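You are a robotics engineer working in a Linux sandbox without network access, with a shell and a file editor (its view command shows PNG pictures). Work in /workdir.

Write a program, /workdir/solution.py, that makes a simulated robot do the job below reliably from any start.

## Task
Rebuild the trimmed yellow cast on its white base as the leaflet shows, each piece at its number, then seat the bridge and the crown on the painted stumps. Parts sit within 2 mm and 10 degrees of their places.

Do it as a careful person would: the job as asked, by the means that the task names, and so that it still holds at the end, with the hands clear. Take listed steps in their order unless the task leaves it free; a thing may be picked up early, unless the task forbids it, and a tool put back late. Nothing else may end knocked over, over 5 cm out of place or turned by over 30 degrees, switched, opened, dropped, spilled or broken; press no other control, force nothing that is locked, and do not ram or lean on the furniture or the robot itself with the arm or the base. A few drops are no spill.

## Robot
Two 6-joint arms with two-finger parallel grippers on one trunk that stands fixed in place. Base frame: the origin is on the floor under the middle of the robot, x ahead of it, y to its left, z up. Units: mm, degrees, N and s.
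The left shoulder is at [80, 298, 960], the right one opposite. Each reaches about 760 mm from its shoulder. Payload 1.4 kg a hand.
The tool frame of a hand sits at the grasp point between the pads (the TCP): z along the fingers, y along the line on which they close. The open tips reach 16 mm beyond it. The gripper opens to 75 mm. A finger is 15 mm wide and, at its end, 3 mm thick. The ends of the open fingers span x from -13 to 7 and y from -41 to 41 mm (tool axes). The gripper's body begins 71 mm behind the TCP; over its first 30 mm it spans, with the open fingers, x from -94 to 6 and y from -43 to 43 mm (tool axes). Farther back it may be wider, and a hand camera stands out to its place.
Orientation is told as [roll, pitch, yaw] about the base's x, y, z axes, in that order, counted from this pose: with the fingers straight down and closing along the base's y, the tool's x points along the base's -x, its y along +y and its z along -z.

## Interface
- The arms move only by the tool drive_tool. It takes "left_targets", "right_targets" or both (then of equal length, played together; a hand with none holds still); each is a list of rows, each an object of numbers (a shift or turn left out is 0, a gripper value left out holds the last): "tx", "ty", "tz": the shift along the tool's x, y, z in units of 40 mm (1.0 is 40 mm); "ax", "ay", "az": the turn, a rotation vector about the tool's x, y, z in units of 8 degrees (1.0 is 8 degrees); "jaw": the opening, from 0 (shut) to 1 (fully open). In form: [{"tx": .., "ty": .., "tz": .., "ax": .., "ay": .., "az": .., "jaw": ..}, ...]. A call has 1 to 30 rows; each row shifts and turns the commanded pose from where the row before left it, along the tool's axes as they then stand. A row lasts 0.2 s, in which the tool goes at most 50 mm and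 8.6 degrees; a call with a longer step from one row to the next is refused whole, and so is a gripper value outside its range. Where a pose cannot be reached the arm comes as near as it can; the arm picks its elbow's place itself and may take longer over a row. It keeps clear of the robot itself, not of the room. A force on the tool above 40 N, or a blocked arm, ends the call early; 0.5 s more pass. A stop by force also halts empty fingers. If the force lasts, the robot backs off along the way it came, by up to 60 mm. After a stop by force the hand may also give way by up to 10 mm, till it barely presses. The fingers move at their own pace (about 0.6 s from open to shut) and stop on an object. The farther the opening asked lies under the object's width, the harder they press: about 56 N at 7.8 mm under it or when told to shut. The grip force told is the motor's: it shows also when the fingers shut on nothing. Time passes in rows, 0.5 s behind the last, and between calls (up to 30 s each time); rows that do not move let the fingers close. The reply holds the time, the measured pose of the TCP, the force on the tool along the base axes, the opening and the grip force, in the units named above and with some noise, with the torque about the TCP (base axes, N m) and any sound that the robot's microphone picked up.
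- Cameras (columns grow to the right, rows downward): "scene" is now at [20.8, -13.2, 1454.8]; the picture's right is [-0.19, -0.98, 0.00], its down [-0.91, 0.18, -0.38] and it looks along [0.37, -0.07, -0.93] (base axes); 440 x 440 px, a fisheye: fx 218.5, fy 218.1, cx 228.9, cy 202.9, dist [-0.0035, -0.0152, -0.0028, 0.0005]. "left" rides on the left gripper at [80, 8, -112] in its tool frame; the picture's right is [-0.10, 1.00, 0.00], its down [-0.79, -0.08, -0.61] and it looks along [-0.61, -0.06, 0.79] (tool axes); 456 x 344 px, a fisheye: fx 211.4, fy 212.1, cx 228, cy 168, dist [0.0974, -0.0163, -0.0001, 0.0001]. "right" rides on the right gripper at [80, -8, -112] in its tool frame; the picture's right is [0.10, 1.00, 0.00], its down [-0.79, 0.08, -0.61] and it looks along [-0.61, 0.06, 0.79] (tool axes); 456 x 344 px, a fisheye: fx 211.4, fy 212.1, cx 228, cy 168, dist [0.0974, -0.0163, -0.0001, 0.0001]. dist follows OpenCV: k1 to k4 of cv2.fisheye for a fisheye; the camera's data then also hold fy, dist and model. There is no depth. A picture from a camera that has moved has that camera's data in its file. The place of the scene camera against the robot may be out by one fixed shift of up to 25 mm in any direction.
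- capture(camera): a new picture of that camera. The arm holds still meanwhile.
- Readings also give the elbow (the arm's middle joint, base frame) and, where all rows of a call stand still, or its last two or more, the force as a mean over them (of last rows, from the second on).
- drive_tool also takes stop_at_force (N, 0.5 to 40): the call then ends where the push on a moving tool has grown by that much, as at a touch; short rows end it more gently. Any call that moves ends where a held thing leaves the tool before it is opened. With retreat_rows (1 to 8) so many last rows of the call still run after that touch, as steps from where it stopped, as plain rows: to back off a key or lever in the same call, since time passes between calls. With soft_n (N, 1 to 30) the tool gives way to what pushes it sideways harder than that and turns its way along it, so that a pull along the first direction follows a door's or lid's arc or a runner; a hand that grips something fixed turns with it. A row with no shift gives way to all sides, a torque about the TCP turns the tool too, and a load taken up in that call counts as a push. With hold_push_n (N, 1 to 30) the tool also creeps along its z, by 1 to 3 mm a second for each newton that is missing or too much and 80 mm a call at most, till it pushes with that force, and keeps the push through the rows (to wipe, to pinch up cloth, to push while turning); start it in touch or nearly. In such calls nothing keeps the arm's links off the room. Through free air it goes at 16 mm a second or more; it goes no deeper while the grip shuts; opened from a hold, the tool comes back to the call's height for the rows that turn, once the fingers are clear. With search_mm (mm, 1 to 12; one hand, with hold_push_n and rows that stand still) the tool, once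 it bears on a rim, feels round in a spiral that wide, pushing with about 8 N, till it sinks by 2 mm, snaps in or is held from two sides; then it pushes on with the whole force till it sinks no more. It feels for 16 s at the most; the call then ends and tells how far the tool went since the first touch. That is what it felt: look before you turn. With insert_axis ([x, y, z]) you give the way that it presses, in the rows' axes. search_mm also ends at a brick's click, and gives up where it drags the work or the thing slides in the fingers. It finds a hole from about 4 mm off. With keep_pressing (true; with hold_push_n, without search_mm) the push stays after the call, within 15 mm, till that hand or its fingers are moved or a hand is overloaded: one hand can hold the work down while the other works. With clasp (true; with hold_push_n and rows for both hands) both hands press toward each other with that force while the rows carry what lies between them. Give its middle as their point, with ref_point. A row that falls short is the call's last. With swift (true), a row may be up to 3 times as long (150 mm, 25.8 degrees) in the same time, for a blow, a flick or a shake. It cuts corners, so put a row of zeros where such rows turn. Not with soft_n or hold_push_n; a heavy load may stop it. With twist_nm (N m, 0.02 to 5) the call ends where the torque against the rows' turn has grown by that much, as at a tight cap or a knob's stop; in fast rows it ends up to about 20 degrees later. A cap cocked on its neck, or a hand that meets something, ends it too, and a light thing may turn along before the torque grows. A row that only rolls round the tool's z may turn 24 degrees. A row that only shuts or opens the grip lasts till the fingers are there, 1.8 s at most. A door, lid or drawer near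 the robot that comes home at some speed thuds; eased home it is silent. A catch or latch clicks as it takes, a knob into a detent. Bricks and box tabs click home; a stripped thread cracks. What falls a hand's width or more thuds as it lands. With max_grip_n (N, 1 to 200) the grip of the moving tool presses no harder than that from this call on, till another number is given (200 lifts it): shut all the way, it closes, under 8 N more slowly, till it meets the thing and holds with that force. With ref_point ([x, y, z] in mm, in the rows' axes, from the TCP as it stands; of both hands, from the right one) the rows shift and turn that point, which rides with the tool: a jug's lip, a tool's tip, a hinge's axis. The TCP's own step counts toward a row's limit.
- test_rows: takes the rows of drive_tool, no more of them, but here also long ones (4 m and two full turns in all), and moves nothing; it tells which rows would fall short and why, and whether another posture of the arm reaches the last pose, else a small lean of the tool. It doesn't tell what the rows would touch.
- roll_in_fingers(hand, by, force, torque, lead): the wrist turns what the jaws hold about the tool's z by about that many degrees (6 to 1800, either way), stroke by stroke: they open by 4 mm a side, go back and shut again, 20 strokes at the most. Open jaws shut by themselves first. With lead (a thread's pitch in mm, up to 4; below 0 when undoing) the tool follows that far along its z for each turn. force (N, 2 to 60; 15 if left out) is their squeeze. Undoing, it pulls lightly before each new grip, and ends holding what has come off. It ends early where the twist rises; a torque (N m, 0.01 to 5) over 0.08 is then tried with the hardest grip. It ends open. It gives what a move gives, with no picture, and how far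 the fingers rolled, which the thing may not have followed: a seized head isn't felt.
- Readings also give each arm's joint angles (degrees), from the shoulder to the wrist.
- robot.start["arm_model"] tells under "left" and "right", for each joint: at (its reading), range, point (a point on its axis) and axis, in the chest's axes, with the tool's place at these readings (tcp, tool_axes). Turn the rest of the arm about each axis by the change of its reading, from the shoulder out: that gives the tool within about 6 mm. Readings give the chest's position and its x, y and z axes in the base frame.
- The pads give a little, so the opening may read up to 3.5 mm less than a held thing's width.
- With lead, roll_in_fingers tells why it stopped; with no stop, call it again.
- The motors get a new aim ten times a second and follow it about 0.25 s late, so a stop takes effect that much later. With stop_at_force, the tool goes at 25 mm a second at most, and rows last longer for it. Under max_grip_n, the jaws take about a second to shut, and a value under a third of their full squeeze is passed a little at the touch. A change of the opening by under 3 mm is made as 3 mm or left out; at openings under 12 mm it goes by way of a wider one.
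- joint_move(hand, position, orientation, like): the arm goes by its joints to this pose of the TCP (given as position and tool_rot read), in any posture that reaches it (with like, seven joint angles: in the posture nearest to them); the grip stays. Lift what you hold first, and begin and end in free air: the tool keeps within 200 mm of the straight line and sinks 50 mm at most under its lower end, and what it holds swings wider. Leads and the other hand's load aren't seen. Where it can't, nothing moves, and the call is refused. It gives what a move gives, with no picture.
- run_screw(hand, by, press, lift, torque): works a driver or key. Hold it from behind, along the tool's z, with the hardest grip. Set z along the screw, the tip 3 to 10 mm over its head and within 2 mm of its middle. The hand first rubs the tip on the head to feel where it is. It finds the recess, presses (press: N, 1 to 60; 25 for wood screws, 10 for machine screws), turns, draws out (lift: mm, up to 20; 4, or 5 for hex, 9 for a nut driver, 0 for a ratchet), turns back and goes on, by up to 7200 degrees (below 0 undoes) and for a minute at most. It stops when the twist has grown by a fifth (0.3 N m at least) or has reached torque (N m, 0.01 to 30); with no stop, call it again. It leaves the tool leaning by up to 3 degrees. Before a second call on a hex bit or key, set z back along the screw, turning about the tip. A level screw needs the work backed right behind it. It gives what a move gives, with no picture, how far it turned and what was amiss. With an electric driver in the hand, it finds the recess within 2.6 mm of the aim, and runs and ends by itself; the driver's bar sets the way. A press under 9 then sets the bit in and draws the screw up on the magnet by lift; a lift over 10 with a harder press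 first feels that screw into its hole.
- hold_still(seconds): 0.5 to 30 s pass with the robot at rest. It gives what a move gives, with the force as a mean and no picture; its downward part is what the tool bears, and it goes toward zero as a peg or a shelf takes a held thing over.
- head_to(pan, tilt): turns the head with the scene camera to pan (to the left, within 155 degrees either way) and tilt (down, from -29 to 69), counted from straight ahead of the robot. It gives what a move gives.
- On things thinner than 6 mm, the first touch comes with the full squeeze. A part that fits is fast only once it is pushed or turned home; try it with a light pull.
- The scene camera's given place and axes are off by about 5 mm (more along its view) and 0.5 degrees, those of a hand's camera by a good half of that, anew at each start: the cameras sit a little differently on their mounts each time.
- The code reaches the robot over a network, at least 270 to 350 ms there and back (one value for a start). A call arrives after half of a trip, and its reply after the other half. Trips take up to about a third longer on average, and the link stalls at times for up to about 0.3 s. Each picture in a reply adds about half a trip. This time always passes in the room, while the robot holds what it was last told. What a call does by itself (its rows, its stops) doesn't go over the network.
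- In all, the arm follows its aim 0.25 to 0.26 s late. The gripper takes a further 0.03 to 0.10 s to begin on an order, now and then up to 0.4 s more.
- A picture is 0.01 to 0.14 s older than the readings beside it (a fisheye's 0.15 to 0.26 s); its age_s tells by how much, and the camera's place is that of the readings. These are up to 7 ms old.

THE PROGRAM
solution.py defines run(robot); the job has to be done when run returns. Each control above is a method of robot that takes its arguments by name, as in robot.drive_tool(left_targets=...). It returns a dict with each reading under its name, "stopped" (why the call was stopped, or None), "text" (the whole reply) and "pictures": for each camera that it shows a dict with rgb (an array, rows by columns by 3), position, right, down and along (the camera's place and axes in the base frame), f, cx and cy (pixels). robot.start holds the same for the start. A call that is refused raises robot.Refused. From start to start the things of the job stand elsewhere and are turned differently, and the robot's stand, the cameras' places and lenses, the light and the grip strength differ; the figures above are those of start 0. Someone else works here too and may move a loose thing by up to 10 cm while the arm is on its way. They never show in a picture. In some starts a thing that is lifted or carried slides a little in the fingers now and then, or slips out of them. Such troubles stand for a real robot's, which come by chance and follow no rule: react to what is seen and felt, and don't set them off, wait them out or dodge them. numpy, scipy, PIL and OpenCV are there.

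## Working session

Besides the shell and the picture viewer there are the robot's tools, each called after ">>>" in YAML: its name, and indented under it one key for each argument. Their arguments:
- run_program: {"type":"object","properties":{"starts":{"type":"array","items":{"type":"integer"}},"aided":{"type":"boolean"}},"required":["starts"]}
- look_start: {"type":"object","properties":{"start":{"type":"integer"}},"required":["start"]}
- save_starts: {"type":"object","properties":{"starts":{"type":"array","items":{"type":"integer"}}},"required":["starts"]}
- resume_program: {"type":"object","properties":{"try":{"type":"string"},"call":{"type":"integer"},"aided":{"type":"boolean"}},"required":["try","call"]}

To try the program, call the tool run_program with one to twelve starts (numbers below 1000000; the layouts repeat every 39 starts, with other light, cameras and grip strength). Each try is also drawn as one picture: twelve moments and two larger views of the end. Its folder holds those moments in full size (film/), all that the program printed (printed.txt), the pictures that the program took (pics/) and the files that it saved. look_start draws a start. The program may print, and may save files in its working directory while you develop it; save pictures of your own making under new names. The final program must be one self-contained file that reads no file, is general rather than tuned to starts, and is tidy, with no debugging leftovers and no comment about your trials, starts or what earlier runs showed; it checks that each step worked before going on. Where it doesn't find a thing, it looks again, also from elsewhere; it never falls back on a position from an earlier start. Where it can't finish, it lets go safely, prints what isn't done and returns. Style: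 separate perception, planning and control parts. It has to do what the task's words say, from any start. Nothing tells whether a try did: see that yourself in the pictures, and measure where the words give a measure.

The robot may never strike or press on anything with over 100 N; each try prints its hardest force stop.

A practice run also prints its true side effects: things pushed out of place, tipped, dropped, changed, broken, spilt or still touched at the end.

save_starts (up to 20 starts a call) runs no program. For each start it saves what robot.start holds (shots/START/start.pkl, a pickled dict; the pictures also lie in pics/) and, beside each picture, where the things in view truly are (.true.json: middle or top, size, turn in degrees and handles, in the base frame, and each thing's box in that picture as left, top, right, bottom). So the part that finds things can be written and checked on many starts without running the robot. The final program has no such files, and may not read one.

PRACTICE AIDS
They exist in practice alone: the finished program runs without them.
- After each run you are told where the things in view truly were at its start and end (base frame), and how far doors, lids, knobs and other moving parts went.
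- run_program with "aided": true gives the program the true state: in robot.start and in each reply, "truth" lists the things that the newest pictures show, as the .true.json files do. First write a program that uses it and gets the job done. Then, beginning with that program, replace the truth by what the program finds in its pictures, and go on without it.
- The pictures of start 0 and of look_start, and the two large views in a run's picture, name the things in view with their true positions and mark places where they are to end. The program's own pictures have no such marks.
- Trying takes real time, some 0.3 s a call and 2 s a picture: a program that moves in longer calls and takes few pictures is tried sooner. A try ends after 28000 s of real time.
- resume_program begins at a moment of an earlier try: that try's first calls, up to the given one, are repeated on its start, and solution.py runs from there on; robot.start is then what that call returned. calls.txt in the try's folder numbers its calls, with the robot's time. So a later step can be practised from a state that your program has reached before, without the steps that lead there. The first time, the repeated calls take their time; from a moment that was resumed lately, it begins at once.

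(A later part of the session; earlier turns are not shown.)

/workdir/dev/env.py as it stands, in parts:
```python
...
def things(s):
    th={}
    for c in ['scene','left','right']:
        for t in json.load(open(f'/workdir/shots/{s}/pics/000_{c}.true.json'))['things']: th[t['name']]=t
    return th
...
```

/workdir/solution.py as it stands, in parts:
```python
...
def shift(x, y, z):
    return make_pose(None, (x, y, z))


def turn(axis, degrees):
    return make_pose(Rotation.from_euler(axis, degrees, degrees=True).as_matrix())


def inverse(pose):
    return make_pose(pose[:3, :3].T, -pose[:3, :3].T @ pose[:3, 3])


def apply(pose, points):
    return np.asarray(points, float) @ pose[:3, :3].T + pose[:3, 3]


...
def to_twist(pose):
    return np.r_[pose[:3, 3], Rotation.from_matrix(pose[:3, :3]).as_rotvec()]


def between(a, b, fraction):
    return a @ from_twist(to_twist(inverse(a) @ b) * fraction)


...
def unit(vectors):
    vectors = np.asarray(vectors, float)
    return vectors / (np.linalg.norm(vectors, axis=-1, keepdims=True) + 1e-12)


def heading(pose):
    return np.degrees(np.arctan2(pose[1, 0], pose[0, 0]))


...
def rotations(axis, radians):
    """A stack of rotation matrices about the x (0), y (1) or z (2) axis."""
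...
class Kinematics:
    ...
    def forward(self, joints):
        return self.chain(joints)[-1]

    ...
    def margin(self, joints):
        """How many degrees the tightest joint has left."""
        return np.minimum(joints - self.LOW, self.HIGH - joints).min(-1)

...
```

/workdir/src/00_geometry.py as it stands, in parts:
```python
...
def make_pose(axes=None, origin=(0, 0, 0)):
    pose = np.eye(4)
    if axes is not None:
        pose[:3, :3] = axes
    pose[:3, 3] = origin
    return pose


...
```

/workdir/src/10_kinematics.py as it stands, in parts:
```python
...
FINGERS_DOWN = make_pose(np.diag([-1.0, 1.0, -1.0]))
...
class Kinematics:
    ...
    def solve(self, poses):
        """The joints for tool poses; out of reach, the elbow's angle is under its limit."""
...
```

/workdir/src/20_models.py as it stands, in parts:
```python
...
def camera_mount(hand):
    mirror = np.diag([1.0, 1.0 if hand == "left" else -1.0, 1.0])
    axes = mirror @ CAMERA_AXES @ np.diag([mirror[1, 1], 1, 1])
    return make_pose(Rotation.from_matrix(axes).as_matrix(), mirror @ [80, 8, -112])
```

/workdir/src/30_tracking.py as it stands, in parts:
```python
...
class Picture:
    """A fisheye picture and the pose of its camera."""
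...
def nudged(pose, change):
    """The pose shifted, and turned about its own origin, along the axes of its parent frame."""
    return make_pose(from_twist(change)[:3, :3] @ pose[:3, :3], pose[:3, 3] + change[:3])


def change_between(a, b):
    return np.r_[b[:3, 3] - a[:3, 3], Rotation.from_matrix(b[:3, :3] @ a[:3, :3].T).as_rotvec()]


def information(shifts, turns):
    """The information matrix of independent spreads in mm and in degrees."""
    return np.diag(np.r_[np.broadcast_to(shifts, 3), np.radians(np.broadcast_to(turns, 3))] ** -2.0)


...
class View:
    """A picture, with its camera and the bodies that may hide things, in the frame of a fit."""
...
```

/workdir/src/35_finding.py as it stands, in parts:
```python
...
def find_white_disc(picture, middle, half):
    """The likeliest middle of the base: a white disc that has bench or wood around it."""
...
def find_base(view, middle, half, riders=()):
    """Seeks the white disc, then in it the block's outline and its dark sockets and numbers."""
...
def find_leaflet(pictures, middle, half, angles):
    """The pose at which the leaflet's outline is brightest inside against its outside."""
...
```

```bash
cd /workdir; cat > dev/t.py <<'EOF'
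exec(open('dev/env.py').read())
for s in range(20):
    st=pickle.load(open(f'shots/{s}/start.pkl','rb')); o=[]
    for h in ('left','right'):
        T=make_pose(Rotation.from_euler('xyz',st[h+'_tool_rot'],degrees=True).as_matrix()@FINGERS_DOWN[:3,:3],st[h+'_position'])
        o.append(Kinematics(h).solve(T)-np.array(st[h+'_joint angles'])[[0,1,3,4,5,6]])
    print(s,st['chest position'],st['chest axes'][0],*o,st['arm_model']['left']['point'][0],st['arm_model']['right']['point'][0])
for s in (2,10,18):
    L=pickle.load(open(f'runs/007_start{s}/log.pkl','rb'))['log']
    for i in (0,20,110,140): print(s,L[i]['rep']['chest position'],L[i]['rep']['chest axes'])
EOF
python dev/t.py
```

```text
0 [-0.0, -0.1, 960.1] [1.0, -0.0002, 0.0] [-0.03 -0.04  0.03 -0.02  0.02 -0.03] [ 0.05 -0.02  0.02 -0.04 -0.    0.05] [60.0, 300.0, -40.9] [60.0, -300.0, -40.9]
1 [0.0, -0.0, 959.9] [1.0, -0.0002, 0.0] [-0.04 -0.01  0.04 -0.06 -0.05  0.06] [-0.04  0.07 -0.1   0.1   0.06  0.06] [60.0, 300.0, -40.9] [60.0, -300.0, -40.9]
2 [0.0, -0.1, 960.1] [1.0, 0.0, 0.0] [-0.06  0.01  0.04  0.01  0.04  0.04] [ 0.04  0.05 -0.01  0.05  0.06  0.04] [60.0, 300.0, -40.9] [60.0, -300.0, -40.9]
3 [0.0, -0.1, 960.0] [1.0, 0.0, 0.0] [-0.07 -0.09  0.04 -0.03 -0.07  0.03] [ 0.04  0.01 -0.09  0.06  0.04  0.04] [60.0, 300.0, -40.9] [60.0, -300.0, -40.9]
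4 [-0.2, -0.1, 960.1] [1.0, -0.0002, 0.0] [-0.01  0.01 -0.03 -0.01 -0.08 -0.01] [ 0.   -0.05  0.01 -0.05 -0.03 -0.  ] [60.0, 300.0, -40.9] [60.0, -300.0, -40.9]
5 [0.1, -0.2, 960.0] [1.0, -0.0002, 0.0] [-0.   -0.   -0.03 -0.02  0.03 -0.  ] [-0.08 -0.13  0.1  -0.04  0.    0.02] [60.0, 300.0, -40.9] [60.0, -300.0, -40.9]
6 [-0.0, -0.0, 960.0] [1.0, 0.0, 0.0] [-0.02 -0.01  0.02 -0.03 -0.05 -0.03] [-0.01  0.01 -0.03  0.02 -0.02 -0.01] [60.0, 300.0, -40.9] [60.0, -300.0, -40.9]
7 [-0.1, 0.1, 960.0] [1.0, 0.0, 0.0] [-0.03  0.02  0.1  -0.14  0.02 -0.03] [ 0.02 -0.   -0.07 -0.02  0.    0.01] [60.0, 300.0, -40.9] [60.0, -300.0, -40.9]
8 [0.0, 0.1, 960.2] [1.0, 0.0, 0.0] [0.01 0.01 0.01 0.03 0.08 0.11] [ 0.   -0.01 -0.01  0.    0.   -0.1 ] [60.0, 300.0, -40.9] [60.0, -300.0, -40.9]
9 [-0.0, -0.0, 960.0] [1.0, -0.0002, 0.0] [ 0.01 -0.02  0.03 -0.02  0.01  0.01] [ 0.01 -0.02  0.04 -0.   -0.03 -0.09] [60.0, 300.0, -40.9] [60.0, -300.0, -40.9]
10 [-0.0, 0.2, 959.9] [1.0, -0.0002, 0.0] [ 0.09 -0.02  0.01  0.03  0.04  0.09] [ 0.    0.01 -0.07  0.1   0.06  0.  ] [60.0, 300.0, -40.9] [60.0, -300.0, -40.9]
11 [0.1, -0.1, 960.1] [1.0, -0.0002, 0.0] [ 0.02 -0.05  0.01 -0.   -0.04 -0.08] [-0.02  0.09 -0.02  0.   -0.   -0.03] [60.0, 300.0, -40.9] [60.0, -300.0, -40.9]
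12 [0.1, 0.1, 960.2] [1.0, -0.0002, 0.0] [ 0.03  0.07 -0.04 -0.01  0.04  0.03] [-0.02  0.    0.05 -0.05 -0.04 -0.02] [60.0, 300.0, -40.9] [60.0, -300.0, -40.9]
13 [-0.1, -0.1, 960.0] [1.0, -0.0002, 0.0] [-0.01 -0.02  0.01  0.06 -0.01 -0.01] [ 0.03  0.03 -0.02  0.06 -0.01  0.03] [60.0, 300.0, -40.9] [60.0, -300.0, -40.9]
14 [-0.0, 0.0, 960.0] [1.0, -0.0002, 0.0] [-0.01  0.07 -0.18  0.05  0.03 -0.01] [ 0.03 -0.04  0.09  0.01 -0.08  0.03] [60.0, 300.0, -40.9] [60.0, -300.0, -40.9]
15 [0.1, -0.1, 960.0] [1.0, -0.0002, 0.0] [-0.03  0.05 -0.03 -0.04 -0.04 -0.03] [-0.02 -0.03 -0.06  0.01 -0.06 -0.03] [60.0, 300.0, -40.9] [60.0, -300.0, -40.9]
16 [-0.1, 0.2, 960.0] [1.0, -0.0002, 0.0] [-0.02 -0.02  0.05 -0.11  0.02 -0.02] [ 0.01 -0.05  0.03  0.02  0.07  0.  ] [60.0, 300.0, -40.9] [60.0, -300.0, -40.9]
17 [0.1, -0.3, 959.9] [1.0, -0.0002, 0.0] [ 0.06  0.08 -0.09  0.07  0.05 -0.04] [-0.06 -0.01 -0.01 -0.05  0.01 -0.06] [60.0, 300.0, -40.9] [60.0, -300.0, -40.9]
18 [-0.0, 0.1, 960.2] [1.0, -0.0002, 0.0] [ 0.12  0.03 -0.04  0.    0.07  0.12] [-0.04 -0.02  0.01  0.02 -0.04 -0.04] [60.0, 300.0, -40.9] [60.0, -300.0, -40.9]
19 [0.1, -0.0, 960.0] [1.0, -0.0002, 0.0] [ 0.01 -0.06  0.08 -0.03 -0.06  0.01] [-0.02 -0.07  0.09 -0.07  0.02 -0.02] [60.0, 300.0, -40.9] [60.0, -300.0, -40.9]
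2 [0.0, -0.1, 960.1] [[1.0, 0.0, 0.0], [0.0, 1.0, 0.0], [0.0, 0.0, 1.0]]
2 [0.0, -0.1, 960.1] [[1.0, 0.0, 0.0], [0.0, 1.0, 0.0], [0.0, 0.0, 1.0]]
2 [0.0, -0.1, 960.1] [[1.0, 0.0, 0.0], [0.0, 1.0, 0.0], [0.0, 0.0, 1.0]]
2 [0.0, -0.1, 960.1] [[1.0, 0.0, 0.0], [0.0, 1.0, 0.0], [0.0, 0.0, 1.0]]
10 [-0.0, 0.2, 959.9] [[1.0, 0.0, 0.0], [0.0, 1.0, 0.0], [0.0, 0.0, 1.0]]
10 [-0.0, 0.2, 959.9] [[1.0, 0.0, 0.0], [0.0, 1.0, 0.0], [0.0, 0.0, 1.0]]
10 [-0.0, 0.2, 959.9] [[1.0, 0.0, 0.0], [0.0, 1.0, 0.0], [0.0, 0.0, 1.0]]
10 [-0.0, 0.2, 959.9] [[1.0, 0.0, 0.0], [0.0, 1.0, 0.0], [0.0, 0.0, 1.0]]
18 [-0.0, 0.1, 960.2] [[1.0, 0.0, 0.0], [0.0, 1.0, 0.0], [0.0, 0.0, 1.0]]
18 [-0.0, 0.1, 960.2] [[1.0, 0.0, 0.0], [0.0, 1.0, 0.0], [0.0, 0.0, 1.0]]
18 [-0.0, 0.1, 960.2] [[1.0, 0.0, 0.0], [0.0, 1.0, 0.0], [0.0, 0.0, 1.0]]
18 [-0.0, 0.1, 960.2] [[1.0, 0.0, 0.0], [0.0, 1.0, 0.0], [0.0, 0.0, 1.0]]
```

```bash
cd /workdir; cat > src/40_calibration.py <<'EOF'


# ======================================================================================
# Perception: what the arms' readings miss, learnt from their views of the base.
# ======================================================================================

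class Calibration:
    """An arm's true tool and camera: offsets of its joints, of its camera's mount and of its height."""

    SPREAD = np.array([2, 0.6, 0.6, 3.5, 1.2, 3.5, 3, 3, 3, 0.35, 0.35, 0.35, 2])

    def __init__(self, hand):
        self.kinematics = Kinematics(hand)
        self.nominal_mount = camera_mount(hand)
        self.white = np.ones(3)
        self.take(np.zeros(len(self.SPREAD)))

    def take(self, values):
        self.values = values
        self.mount = nudged(self.nominal_mount, np.r_[values[6:9], np.radians(values[9:12])])
        self.lift = shift(0, 0, values[12])

    def offsets(self, joints):
        """The fixed offsets, and the sag of the wrist under a tilted hand."""
        tilt = np.radians(joints[..., 1:4].sum(-1) - 180 + self.values[1:4].sum())
        sag = -0.5 * np.sin(tilt) - 0.12 * np.tanh(12 * tilt)
        return self.values[:6] + sag[..., None] * np.eye(6)[3]

    def tool(self, joints):
        return self.lift @ self.kinematics.forward(joints + self.offsets(joints))

    def camera(self, joints):
        return self.tool(joints) @ self.mount

    def joints_for(self, poses):
        joints = self.kinematics.solve(inverse(self.lift) @ poses)
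        return joints - self.offsets(joints - self.values[:6])


class Sighting:
    """The base as one arm's camera saw it, in that camera's frame."""

    def __init__(self, calibration, picture, fit):
        self.calibration, self.joints = calibration, picture.joints
        self.base = inverse(picture.camera) @ fit.pose
        axes = np.kron(np.eye(2), picture.camera[:3, :3].T)
        covariance = axes @ np.linalg.inv(fit.information) @ axes.T + np.linalg.inv(information(0.35, 0.12))
        self.weight = np.linalg.cholesky(np.linalg.inv(covariance)).T


def calibrate(sightings):
    """Fits the calibrations to sightings of the resting base. Returns its pose and each one's misfit."""
    calibrations = list({id(s.calibration): s.calibration for s in sightings}.values())
    first = sightings[0].calibration.camera(sightings[0].joints) @ sightings[0].base
    trust = np.ones(len(sightings))

    def base_pose(x):
        return shift(x[0], x[1], BENCH + BASE_HEIGHT) @ turn("z", x[2])

    def misses(x):
        for calibration, values in zip(calibrations, x[3:].reshape(len(calibrations), -1)):
            calibration.take(values)
        base = base_pose(x)
        return np.array([s.weight @ change_between(inverse(s.calibration.camera(s.joints)) @ base, s.base) for s in sightings])

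    def residuals(x):
        return np.concatenate([(misses(x) * trust[:, None]).ravel()] + [c.values / c.SPREAD for c in calibrations])

    x = np.concatenate([[*first[:2, 3], heading(first)]] + [c.values for c in calibrations])
    for _ in range(4):
        x = least_squares(residuals, x, method="lm", xtol=1e-5).x
        misfit = np.linalg.norm(misses(x), axis=1)
        trust = 1 / np.sqrt(1 + (misfit / max(4, 1.5 * np.median(misfit))) ** 4)
    return base_pose(x), misfit
EOF
cat > src/50_room.py <<'EOF'


# ======================================================================================
# Planning: what stands in the way.
# ======================================================================================

def box_surface(low, high, spacing):
    """Points all over the faces of a box."""
    axes = [np.linspace(a, b, max(2, int(np.ceil((b - a) / spacing)) + 1)) for a, b in zip(low, high)]
    points = np.array(list(itertools.product(*axes)))
    return points[(np.isclose(points, low) | np.isclose(points, high)).any(1)]


HAND_BODY = np.vstack([box_surface((-94, -45, -125), (6, 45, -71), 17), box_surface((-84, -40, -200), (-4, 40, -140), 40),
                       box_surface((62, -24, -132), (100, 24, -94), 16), box_surface((20, -12, -150), (50, 12, -125), 30)])


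def finger_points(opening):
    return np.array([(x, side * (opening / 2 + y), z) for z, low, high, thick in FINGER_SECTIONS for side in (-1, 1)
                     for x in np.linspace(low, high, 4) for y in (0, thick)])


FINGER_SECTIONS = [(z, -9 - (16 - z) * 0.5, 7, 3 + (16 - z) * 0.3) for z in (16, 10, 3, -5, -15, -27, -41, -56)]


class Room:
    """The bench, the leaflet with the wall behind it, the base, the parts and the other clutter."""

    CELL, CORNER, CELLS = 3.0, np.array([100.0, -540.0]), (270, 360)
    CLUTTER = 58.0

    def __init__(self):
        self.leaflet, self.leaflet_doubt = None, 40.0
        self.base = None
        self.parts = {}
        self.heights = self.wide_heights = np.full(self.CELLS, self.CLUTTER)

    def cells(self, points):
        index = np.clip(np.round((points[..., :2] - self.CORNER) / self.CELL).astype(int), 0, np.array(self.CELLS) - 1)
        return index[..., 0], index[..., 1]

    def from_leaflet(self, points):
        x, y, z = np.moveaxis(apply(inverse(self.leaflet), points), -1, 0)
        slope = np.radians(LEAFLET_LEAN)
        face = (z - 7.5) * np.sin(slope) - y * np.cos(slope)
        board = np.maximum.reduce([np.abs(x) - LEAFLET_WIDTH / 2, face, -y - 3, z - 7.5 - LEAFLET_LENGTH * np.cos(slope)])
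        return np.minimum(board, LEAFLET_DEPTH - 20 - y) - self.leaflet_doubt

    def from_base(self, points):
        x, y, z = np.moveaxis(apply(inverse(self.base), points), -1, 0)
        return np.maximum(np.hypot(x, y) - 52, z)

    def distances(self, points, ignore=(), wide=False):
        """About how far each point is from everything but the ignored parts."""
        heights = self.wide_heights if wide else self.heights
        distance = np.minimum.reduce([points[..., 2] - BENCH - heights[self.cells(points)],
                                      self.from_leaflet(points), self.from_base(points)])
        for name, (shape, pose) in self.parts.items():
            near = ((points - pose[:3, 3]) ** 2).sum(-1) < 50 ** 2
            if name not in ignore and near.any():
                local = apply(inverse(pose), points[near])
                inside = [(local @ planes[:, :3].T + planes[:, 3]).max(1) for planes in shape.planes]
                distance[near] = np.minimum(distance[near], np.min(inside, 0))
        return distance

    def clearance(self, poses, opening, ignore=(), load=None):
        """For tool poses: the room left to the hand's body, and to its fingers and their load."""
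        fingers = finger_points(opening) if load is None else np.vstack([finger_points(opening), load])
        return [self.distances(points @ np.swapaxes(poses[..., :3, :3], -1, -2) + poses[..., None, :3, 3], ignore, wide).min(-1)
                for points, wide in ((HAND_BODY, True), (fingers, False))]
EOF
cat > src/60_arm.py <<'EOF'


# ======================================================================================
# Control: one arm.
# ======================================================================================

class Arm:
    """Moves an arm along paths of joint readings, making up for the friction in its joints."""

    LAG = np.array([0.30, 0.72, 0.62, 0.55, 0.42, 0.40])
    SAG = np.array([0.0, 0.12, 0.08, -0.03, 0.0, 0.0])
    PLAY = np.array([-0.20, -0.05, -0.01, -0.03, -0.08, -0.05])
    LEAST_STEP = np.array([0.18, 0.35, 0.40, 0.40, 0.32, 0.22])
    SCATTER = np.array([0.11, 0.17, 0.22, 0.17, 0.14, 0.12])

    def __init__(self, robot, hand):
        self.robot, self.hand = robot, hand
        self.calibration = Calibration(hand)
        self.kinematics = self.calibration.kinematics
        self.jaw = 1.0
        self._read(robot.start)
        self.command = self.kinematics.forward(self.joints)

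    def _read(self, reply):
        axes = Rotation.from_euler("xyz", reply[self.hand + "_tool_rot"], degrees=True).as_matrix()
        self.joints = self.kinematics.solve(make_pose(axes @ FINGERS_DOWN[:3, :3], reply[self.hand + "_position"]))
        self.opening = reply[self.hand + "_width"]
        self.reply = reply

    def _with_play(self, joints):
        return joints + self.PLAY * np.tanh((self.kinematics.solve(self.command) - joints) / 0.2)

    @property
    def tool(self):
        return self.calibration.tool(self._with_play(self.joints))

    def reset_command(self):
        """Makes the commanded pose known again, by commanding the pose that is read."""
        self.command = self.kinematics.forward(self.joints - self.SAG)
        angles = Rotation.from_matrix(self.command[:3, :3] @ FINGERS_DOWN[:3, :3]).as_euler("xyz", degrees=True)
        self._read(self.robot.joint_move(hand=self.hand, position=self.command[:3, 3].tolist(), orientation=angles.tolist()))

    def look(self):
        picture = Picture(self.robot.capture(camera=self.hand)["pictures"][self.hand], self.calibration.white)
        self.joints = self.kinematics.solve(picture.camera @ inverse(self.calibration.nominal_mount))
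        picture.joints, picture.opening = self._with_play(self.joints), self.opening
        picture.camera = self.calibration.camera(picture.joints)
        return picture

    def send(self, commands, **options):
        """Plays commanded joints, a row each. Returns why it was stopped, if it was."""
        poses = self.kinematics.forward(np.asarray(commands))
        for first in range(0, len(poses), 30):
            rows = []
            for pose in poses[first:first + 30]:
                twist = to_twist(inverse(self.command) @ pose)
                steps = np.r_[twist[:3] / 40, np.degrees(twist[3:]) / 8].tolist()
                rows.append(dict(zip(("tx", "ty", "tz", "ax", "ay", "az"), steps), jaw=self.jaw))
                self.command = pose
            self._read(self.robot.drive_tool(**{self.hand + "_targets": rows}, **options))
            if self.reply["stopped"]:
                self.command = self.kinematics.forward(self.joints)
                return self.reply["stopped"]
        return None

    def follow(self, path, rest=1, **options):
        """Leads each joint by its lag along the path, and leaves it unloaded at the end."""
        path = np.vstack([self.joints, path])
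        steps = np.diff(path, axis=0)
        share = np.abs(steps).max(1, keepdims=True) / (np.abs(steps).max(1).sum() + 1e-9)
        lead = self.LAG * np.tanh((steps / (share + 1e-9) / 0.2) ** 3)
        commands = list(path[1:] + lead - self.SAG)
        return self.send(commands + commands[-1:] + [path[-1] - self.SAG] * rest, **options)

    def paced(self, waypoints, speed):
        """Rows along straight stretches of joints, starting and ending gently; speed is in mm a row."""
        corners = np.vstack([self.joints, waypoints])
        fine = np.vstack([np.linspace(a, b, 12, endpoint=False) for a, b in zip(corners, corners[1:])] + [corners[-1:]])
        poses = self.kinematics.forward(fine)
        moves = np.linalg.norm(np.diff(poses[:, :3, 3], axis=0), axis=1)
        turns = Rotation.from_matrix(poses[1:, :3, :3] @ poses[:-1, :3, :3].transpose(0, 2, 1)).magnitude()
        way = np.r_[0, np.cumsum(np.maximum(moves / speed, np.degrees(turns) / min(6.0, speed / 3)) + 1e-9)]
        count = int(np.ceil(way[-1])) + 2
        pace = np.minimum(1, np.minimum(np.arange(1, count + 1), np.arange(count, 0, -1)) / 3)
        marks = np.cumsum(pace) / pace.sum() * way[-1]
        return np.array([np.interp(marks, way, column) for column in fine.T]).T

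    def line_to(self, pose):
        return self.calibration.joints_for(np.array([between(self.tool, pose, f) for f in np.linspace(0, 1, 7)[1:]]))

    def glide(self, waypoints, speed=38, rest=1):
        return self.follow(self.paced(np.atleast_2d(waypoints), speed), rest)

    def slide(self, pose, speed=12):
        return self.glide(self.line_to(pose), speed)

    def set_fingers(self, opening, **options):
        self.jaw = float(np.clip(opening / FULL_OPENING, 0, 1))
        return self.send([self.kinematics.solve(self.command)] * 2, **options)

    def nudge(self, change, point, weights):
        """One small step toward a shift (mm) and turn (degrees) of a point of the tool.

        A joint either sticks or slips by some tenths of a degree, so only those move that help.
        """
        jacobian = weights @ self.kinematics.jacobian(self.joints + self.calibration.offsets(self.joints), point)
        wanted, best = weights @ change, (np.inf,)
        for moving in itertools.product((False, True), repeat=6):
            moving = np.array(moving)
            step = np.zeros(6)
            step[moving] = np.linalg.solve(jacobian[:, moving].T @ jacobian[:, moving] + 0.05 * np.eye(moving.sum()),
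                                           jacobian[:, moving].T @ wanted)
            step = np.sign(step) * np.maximum(np.abs(step), self.LEAST_STEP)
            cost = ((wanted - jacobian @ step) ** 2).sum() + 0.4 * ((jacobian * self.SCATTER * moving) ** 2).sum()
            if cost < best[0] and moving.any():
                best = (cost, step)
        goal = self.joints + best[1] - self.SAG
        return self.send([goal + np.sign(best[1]) * self.LAG] * 2 + [goal])
EOF
cat > src/55_routes.py <<'EOF'


# ======================================================================================
# Planning: routes, and places to look from.
# ======================================================================================

def upright_tool(yaw, pitch, roll=0.0):
    """A stack of tool poses at the origin, turned from fingers-down by angles in degrees."""
    yaw, pitch, roll = np.radians(np.broadcast_arrays(yaw, pitch, roll))
    poses = np.tile(np.eye(4), yaw.shape + (1, 1))
    poses[..., :3, :3] = rotations(2, yaw) @ rotations(1, pitch) @ rotations(0, roll) @ FINGERS_DOWN[:3, :3]
    return poses


def viewpoints(calibration, room, target, distances, aims, opening, slack=20.0):
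    """The reachable, clear tool poses that show the target at those distances and aims.

    An aim is the angle from the tool's z toward the fingers, as seen from the camera.
    Returns their joints, and the cameras' places.
    """
    outward = np.degrees(np.arctan2(*(target - calibration.kinematics.root)[1::-1]))
    yaw, pitch, roll, distance, aim = (a.ravel() for a in np.meshgrid(
        outward + np.arange(-110, 111, 20), np.arange(-66, 13, 11), (-22, 0, 22), distances, np.radians(aims)))
    poses = upright_tool(yaw, pitch, roll)
    in_tool = calibration.mount[:3, 3] + distance[:, None] * np.c_[-np.sin(aim), 0 * aim, np.cos(aim)]
    poses[:, :3, 3] = target - np.einsum("nij,nj->ni", poses[:, :3, :3], in_tool)
    joints = calibration.joints_for(poses)
    keep = calibration.kinematics.margin(joints) > 5
    poses, joints = poses[keep], joints[keep]
    keep = np.minimum(*room.clearance(poses, opening)) > slack
    return joints[keep], (poses[keep] @ calibration.mount)[:, :3, 3]


def route(calibration, room, start, goal, opening, load=None):
    """Waypoints of joints from start to goal that keep clear of the room, or None."""
    ends = calibration.tool(np.array([start, goal]))
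    needed = min(15.0, np.min(room.clearance(ends, opening, load=load)) - 1.0)

    def raised(pose, rise, back):
        away = -room.leaflet[:3, 1] * back + [0, 0, rise]
        for drawn_in in (0, 25, 50, 90):
            joints = calibration.joints_for(shift(*(away - drawn_in * unit((pose[:3, 3] - calibration.kinematics.root) * [1, 1, 0]))) @ pose)
            if calibration.kinematics.margin(joints) > 0:
                break
        return joints

    lifts = [(0, 0), (40, 0), (80, 20), (130, 60), (60, 80), (190, 120)]
    for first, last in sorted(itertools.product(lifts, lifts), key=lambda pair: np.sum(pair)):
        corners = [start, raised(ends[0], *first), raised(ends[1], *last), goal]
        path = np.vstack([np.linspace(a, b, int(np.abs(b - a).max() / 2) + 2) for a, b in zip(corners, corners[1:])])
        if calibration.kinematics.margin(path).min() < min(0, calibration.kinematics.margin(start)):
            continue
        poses = calibration.tool(path)
        from_ends = np.linalg.norm(poses[:, None, :3, 3] - ends[:, :3, 3], axis=2).min(1)
        if (np.minimum(*room.clearance(poses, opening, load=load)) > np.minimum(needed + 0.2 * from_ends, 22)).all():
            return np.array(corners[1:])
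    return None
EOF
cat > src/70_job.py <<'EOF'


# ======================================================================================
# The job.
# ======================================================================================

class Trouble(Exception):
    """A step that did not work."""


class Workplace:
    """The two arms and what is known of the bench."""

    PARKED = {"left": shift(215, 320, 1010) @ FINGERS_DOWN, "right": shift(215, -340, 1010) @ FINGERS_DOWN}

    def __init__(self, robot):
        self.robot = robot
        self.arms = [Arm(robot, hand) for hand in ("left", "right")]
        self.room = Room()
        self.active = None

    def travel(self, arm, goal, load=None):
        if self.active not in (None, arm):
            self.park(self.active)
        self.active = arm
        waypoints = route(arm.calibration, self.room, arm.joints, goal, arm.jaw * FULL_OPENING, load)
        if waypoints is None:
            raise Trouble("no clear way for the %s arm" % arm.hand)
        if arm.glide(waypoints, rest=2):
            raise Trouble("the %s arm was stopped" % arm.hand)

    def park(self, arm):
        self.travel(arm, arm.kinematics.solve(self.PARKED[arm.hand]))
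        self.active = None

    def overview(self):
        """Parks the arms, and finds the base and the leaflet roughly with the head's camera."""
        for arm in self.arms:
            arm.reset_command()
            arm.jaw = 0.0
            arm.glide(arm.line_to(self.PARKED[arm.hand]))
        for pan, tilt in ((0, 58), (20, 50), (-20, 66)):
            self.robot.head_to(pan=pan, tilt=tilt)
            picture = Picture(self.robot.capture(camera="scene")["pictures"]["scene"])
            centre = find_white_disc(picture, (500, 0), (300, 400))
            if centre is not None:
                self.room.base = shift(*centre[:2], BENCH + BASE_HEIGHT)
                self.room.leaflet = find_leaflet([picture], centre, 300, (-90, 90))
            if self.room.leaflet is not None:
                return picture
        raise Trouble("the base or the leaflet is not to be seen")

    def calibrate(self):
        """Shows each arm the base from postures that are as unlike as can be."""
        sightings, pictures = [], []
        for arm in self.arms:
            seen = []
            for _ in range(12):
                target = self.room.base[:3, 3]
                joints, cameras = viewpoints(arm.calibration, self.room, target, (115, 150) if seen else (190,), (10, 16), 0,
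                                             15 if len(seen) > 1 else 35)
                steep = unit(cameras - target)[:, 2]
                joints = joints[steep > 0.6]
                if seen:
                    unlike = np.linalg.norm((joints[:, None] - np.array(seen)) * [2, 1, 1, 1.5, 1.5, 1], axis=2).min(1)
                    goal = joints[unlike.argmax()]
                else:
                    goal = joints[np.argsort(np.abs(joints[:, 4:] - [90, 0]).sum(1) - 100 * steep[steep > 0.6])[len(pictures) % 3]]
                self.travel(arm, goal)
                picture = arm.look()
                pictures.append((arm, picture))
                fit = find_base(View(picture, picture.camera), target, 25 if seen else 60)
                if fit is None:
                    seen += [goal] * bool(seen)
                    continue
                seen.append(goal)
                sightings.append(Sighting(arm.calibration, picture, fit))
                self.room.base, misfit = calibrate(sightings)
                if sum(s.calibration is arm.calibration for s, m in zip(sightings, misfit) if m < 7) >= 7:
                    break
            else:
                raise Trouble("the %s camera does not see the base well" % arm.hand)
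        for arm, picture in pictures:
            picture.camera = arm.calibration.camera(picture.joints)
        self.room.leaflet = find_leaflet([p for _, p in pictures], self.room.leaflet[:3, 3], 60,
                                         (heading(self.room.leaflet) - 8, heading(self.room.leaflet) + 8))
        self.room.leaflet_doubt = 5.0
        self.misfit, self.pictures = misfit, pictures
EOF
cat > dev/exp_a.py <<'EOF'
import pickle
def run(robot):
    w=Workplace(robot); th={t['name']:t for t in robot.start['truth']}
    w.overview(); print('scene',w.room.base[:2,3],w.room.leaflet[:2,3].round(),heading(w.room.leaflet))
    w.calibrate(); print('base',w.room.base[:2,3].round(1),round(heading(w.room.base),1),w.misfit.round(1))
    print('leaflet',(w.room.leaflet@shift(0,96.5,0))[:2,3].round(),heading(w.room.leaflet))
    for a in w.arms: print(a.calibration.values.round(2))
    rng=np.random.default_rng(0); log=[]
    for a in w.arms:
        j,c=viewpoints(a.calibration,w.room,w.room.base[:3,3],(150,),(14,),0,30)
        j=j[(np.abs(j[:,4]-90)<30)]
        for k in range(3):
            q=j[rng.integers(len(j))]; w.travel(a,q); goal=a.calibration.tool(q)
            for m in range(3):
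                goal=shift(*rng.uniform(-2,2,2),-4)@goal; a.slide(goal,4); E=[]
                for it in range(7):
                    e=change_between(a.tool@shift(0,0,25),goal@shift(0,0,25)); e[3:]=np.degrees(e[3:]); E.append(e)
                    if np.hypot(*e[:2])<0.3 and abs(e[2])<1.5: break
                    a.nudge(e,(0,0,25),np.diag([1/.3,1/.3,1/1.3,1,1,.8]))
                print(a.hand,' '.join('%.1f/%.1f'%(np.hypot(*e[:2]),e[2]) for e in E),np.abs(E[-1][3:]).max().round(1))
EOF
cat > dev/mk.sh <<'EOF'
#!/bin/sh
cd /workdir; cat src/*.py "$@" > solution.py; python -c "import ast;ast.parse(open('solution.py').read())"; wc -l solution.py
EOF
chmod +x dev/mk.sh; dev/mk.sh dev/exp_a.py
cat > dev/t.py <<'EOF'
exec(open('dev/env.py').read())
for s in (0,5,9,12):
    th=things(s); r=Room(); b=th['white cast base']; L=th['cast leaflet']
    r.base=shift(*b['centre'][:2],794); r.leaflet=shift(*L['centre'][:2],740)@turn('z',L['yaw'])@shift(0,-96.5,0)
    for h in ('left','right'):
        c=Calibration(h); t=time.time()
        j,cam=viewpoints(c,r,r.base[:3,3],(190,),(10,16),0,35); j2,cam2=viewpoints(c,r,r.base[:3,3],(115,150),(10,16),0,15)
        t1=time.time(); w=route(c,r,c.kinematics.solve(Workplace.PARKED[h]),j[0],0)
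        print(s,h,len(j),(unit(cam-r.base[:3,3])[:,2]>.6).sum(),len(j2),(unit(cam2-r.base[:3,3])[:,2]>.6).sum(),t1-t,time.time()-t1,w is not None,r.clearance(Workplace.PARKED[h],0))
EOF
python dev/t.py
```

```text
1042 solution.py
0 left 260 182 284 145 0.053164005279541016 0.003257274627685547 True [np.float64(192.59742284457553), np.float64(196.0)]
0 right 160 86 171 57 0.025615930557250977 0.0036666393280029297 True [np.float64(283.0), np.float64(196.0)]
5 left 226 158 256 137 0.04180479049682617 0.003840208053588867 True [np.float64(168.60920623935178), np.float64(194.91621734489507)]
5 right 138 71 147 48 0.022012710571289062 0.0031859874725341797 True [np.float64(283.0), np.float64(196.0)]
9 left 126 75 148 60 0.02798008918762207 0.007935047149658203 True [np.float64(38.99713656551603), np.float64(87.70992864491535)]
9 right 243 162 262 128 0.03672456741333008 0.0031845569610595703 True [np.float64(283.0), np.float64(196.0)]
12 left 128 70 147 55 0.02402663230895996 0.003442525863647461 True [np.float64(120.75179527876782), np.float64(171.40084022920308)]
12 right 213 133 241 114 0.03590703010559082 0.003178834915161133 True [np.float64(283.0), np.float64(196.0)]
```

```bash
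cd /workdir; ls; wc -l src/*.py dev/*.py; cat dev/mk.sh; cat dev/exp_a.py
```

```text
dev
pics
runs
shots
solution.py
src
start0
  138 src/00_geometry.py
   78 src/10_kinematics.py
   63 src/20_models.py
  251 src/30_tracking.py
   85 src/35_finding.py
   74 src/40_calibration.py
   70 src/50_room.py
   57 src/55_routes.py
  118 src/60_arm.py
   88 src/70_job.py
   22 dev/arm_fit.py
   39 dev/arm_fit2.py
   21 dev/arm_fit3.py
   34 dev/arm_fit4.py
   76 dev/base_fit.py
   15 dev/crop.py
   33 dev/env.py
   20 dev/exp_a.py
   58 dev/exp_cal.py
   26 dev/exp_fr.py
   47 dev/exp_rep.py
   22 dev/fr_an.py
   63 dev/lib0.py
   14 dev/mont.py
   48 dev/reach.py
    9 dev/t.py
   22 dev/t2.py
   10 dev/tab.py
   26 dev/vis0.py
 1627 total
#!/bin/sh
cd /workdir; cat src/*.py "$@" > solution.py; python -c "import ast;ast.parse(open('solution.py').read())"; wc -l solution.py
import pickle
def run(robot):
    w=Workplace(robot); th={t['name']:t for t in robot.start['truth']}
    w.overview(); print('scene',w.room.base[:2,3],w.room.leaflet[:2,3].round(),heading(w.room.leaflet))
    w.calibrate(); print('base',w.room.base[:2,3].round(1),round(heading(w.room.base),1),w.misfit.round(1))
    print('leaflet',(w.room.leaflet@shift(0,96.5,0))[:2,3].round(),heading(w.room.leaflet))
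    for a in w.arms: print(a.calibration.values.round(2))
    rng=np.random.default_rng(0); log=[]
    for a in w.arms:
        j,c=viewpoints(a.calibration,w.room,w.room.base[:3,3],(150,),(14,),0,30)
        j=j[(np.abs(j[:,4]-90)<30)]
        for k in range(3):
            q=j[rng.integers(len(j))]; w.travel(a,q); goal=a.calibration.tool(q)
            for m in range(3):
                goal=shift(*rng.uniform(-2,2,2),-4)@goal; a.slide(goal,4); E=[]
                for it in range(7):
                    e=change_between(a.tool@shift(0,0,25),goal@shift(0,0,25)); e[3:]=np.degrees(e[3:]); E.append(e)
                    if np.hypot(*e[:2])<0.3 and abs(e[2])<1.5: break
                    a.nudge(e,(0,0,25),np.diag([1/.3,1/.3,1/1.3,1,1,.8]))
                print(a.hand,' '.join('%.1f/%.1f'%(np.hypot(*e[:2]),e[2]) for e in E),np.abs(E[-1][3:]).max().round(1))
```

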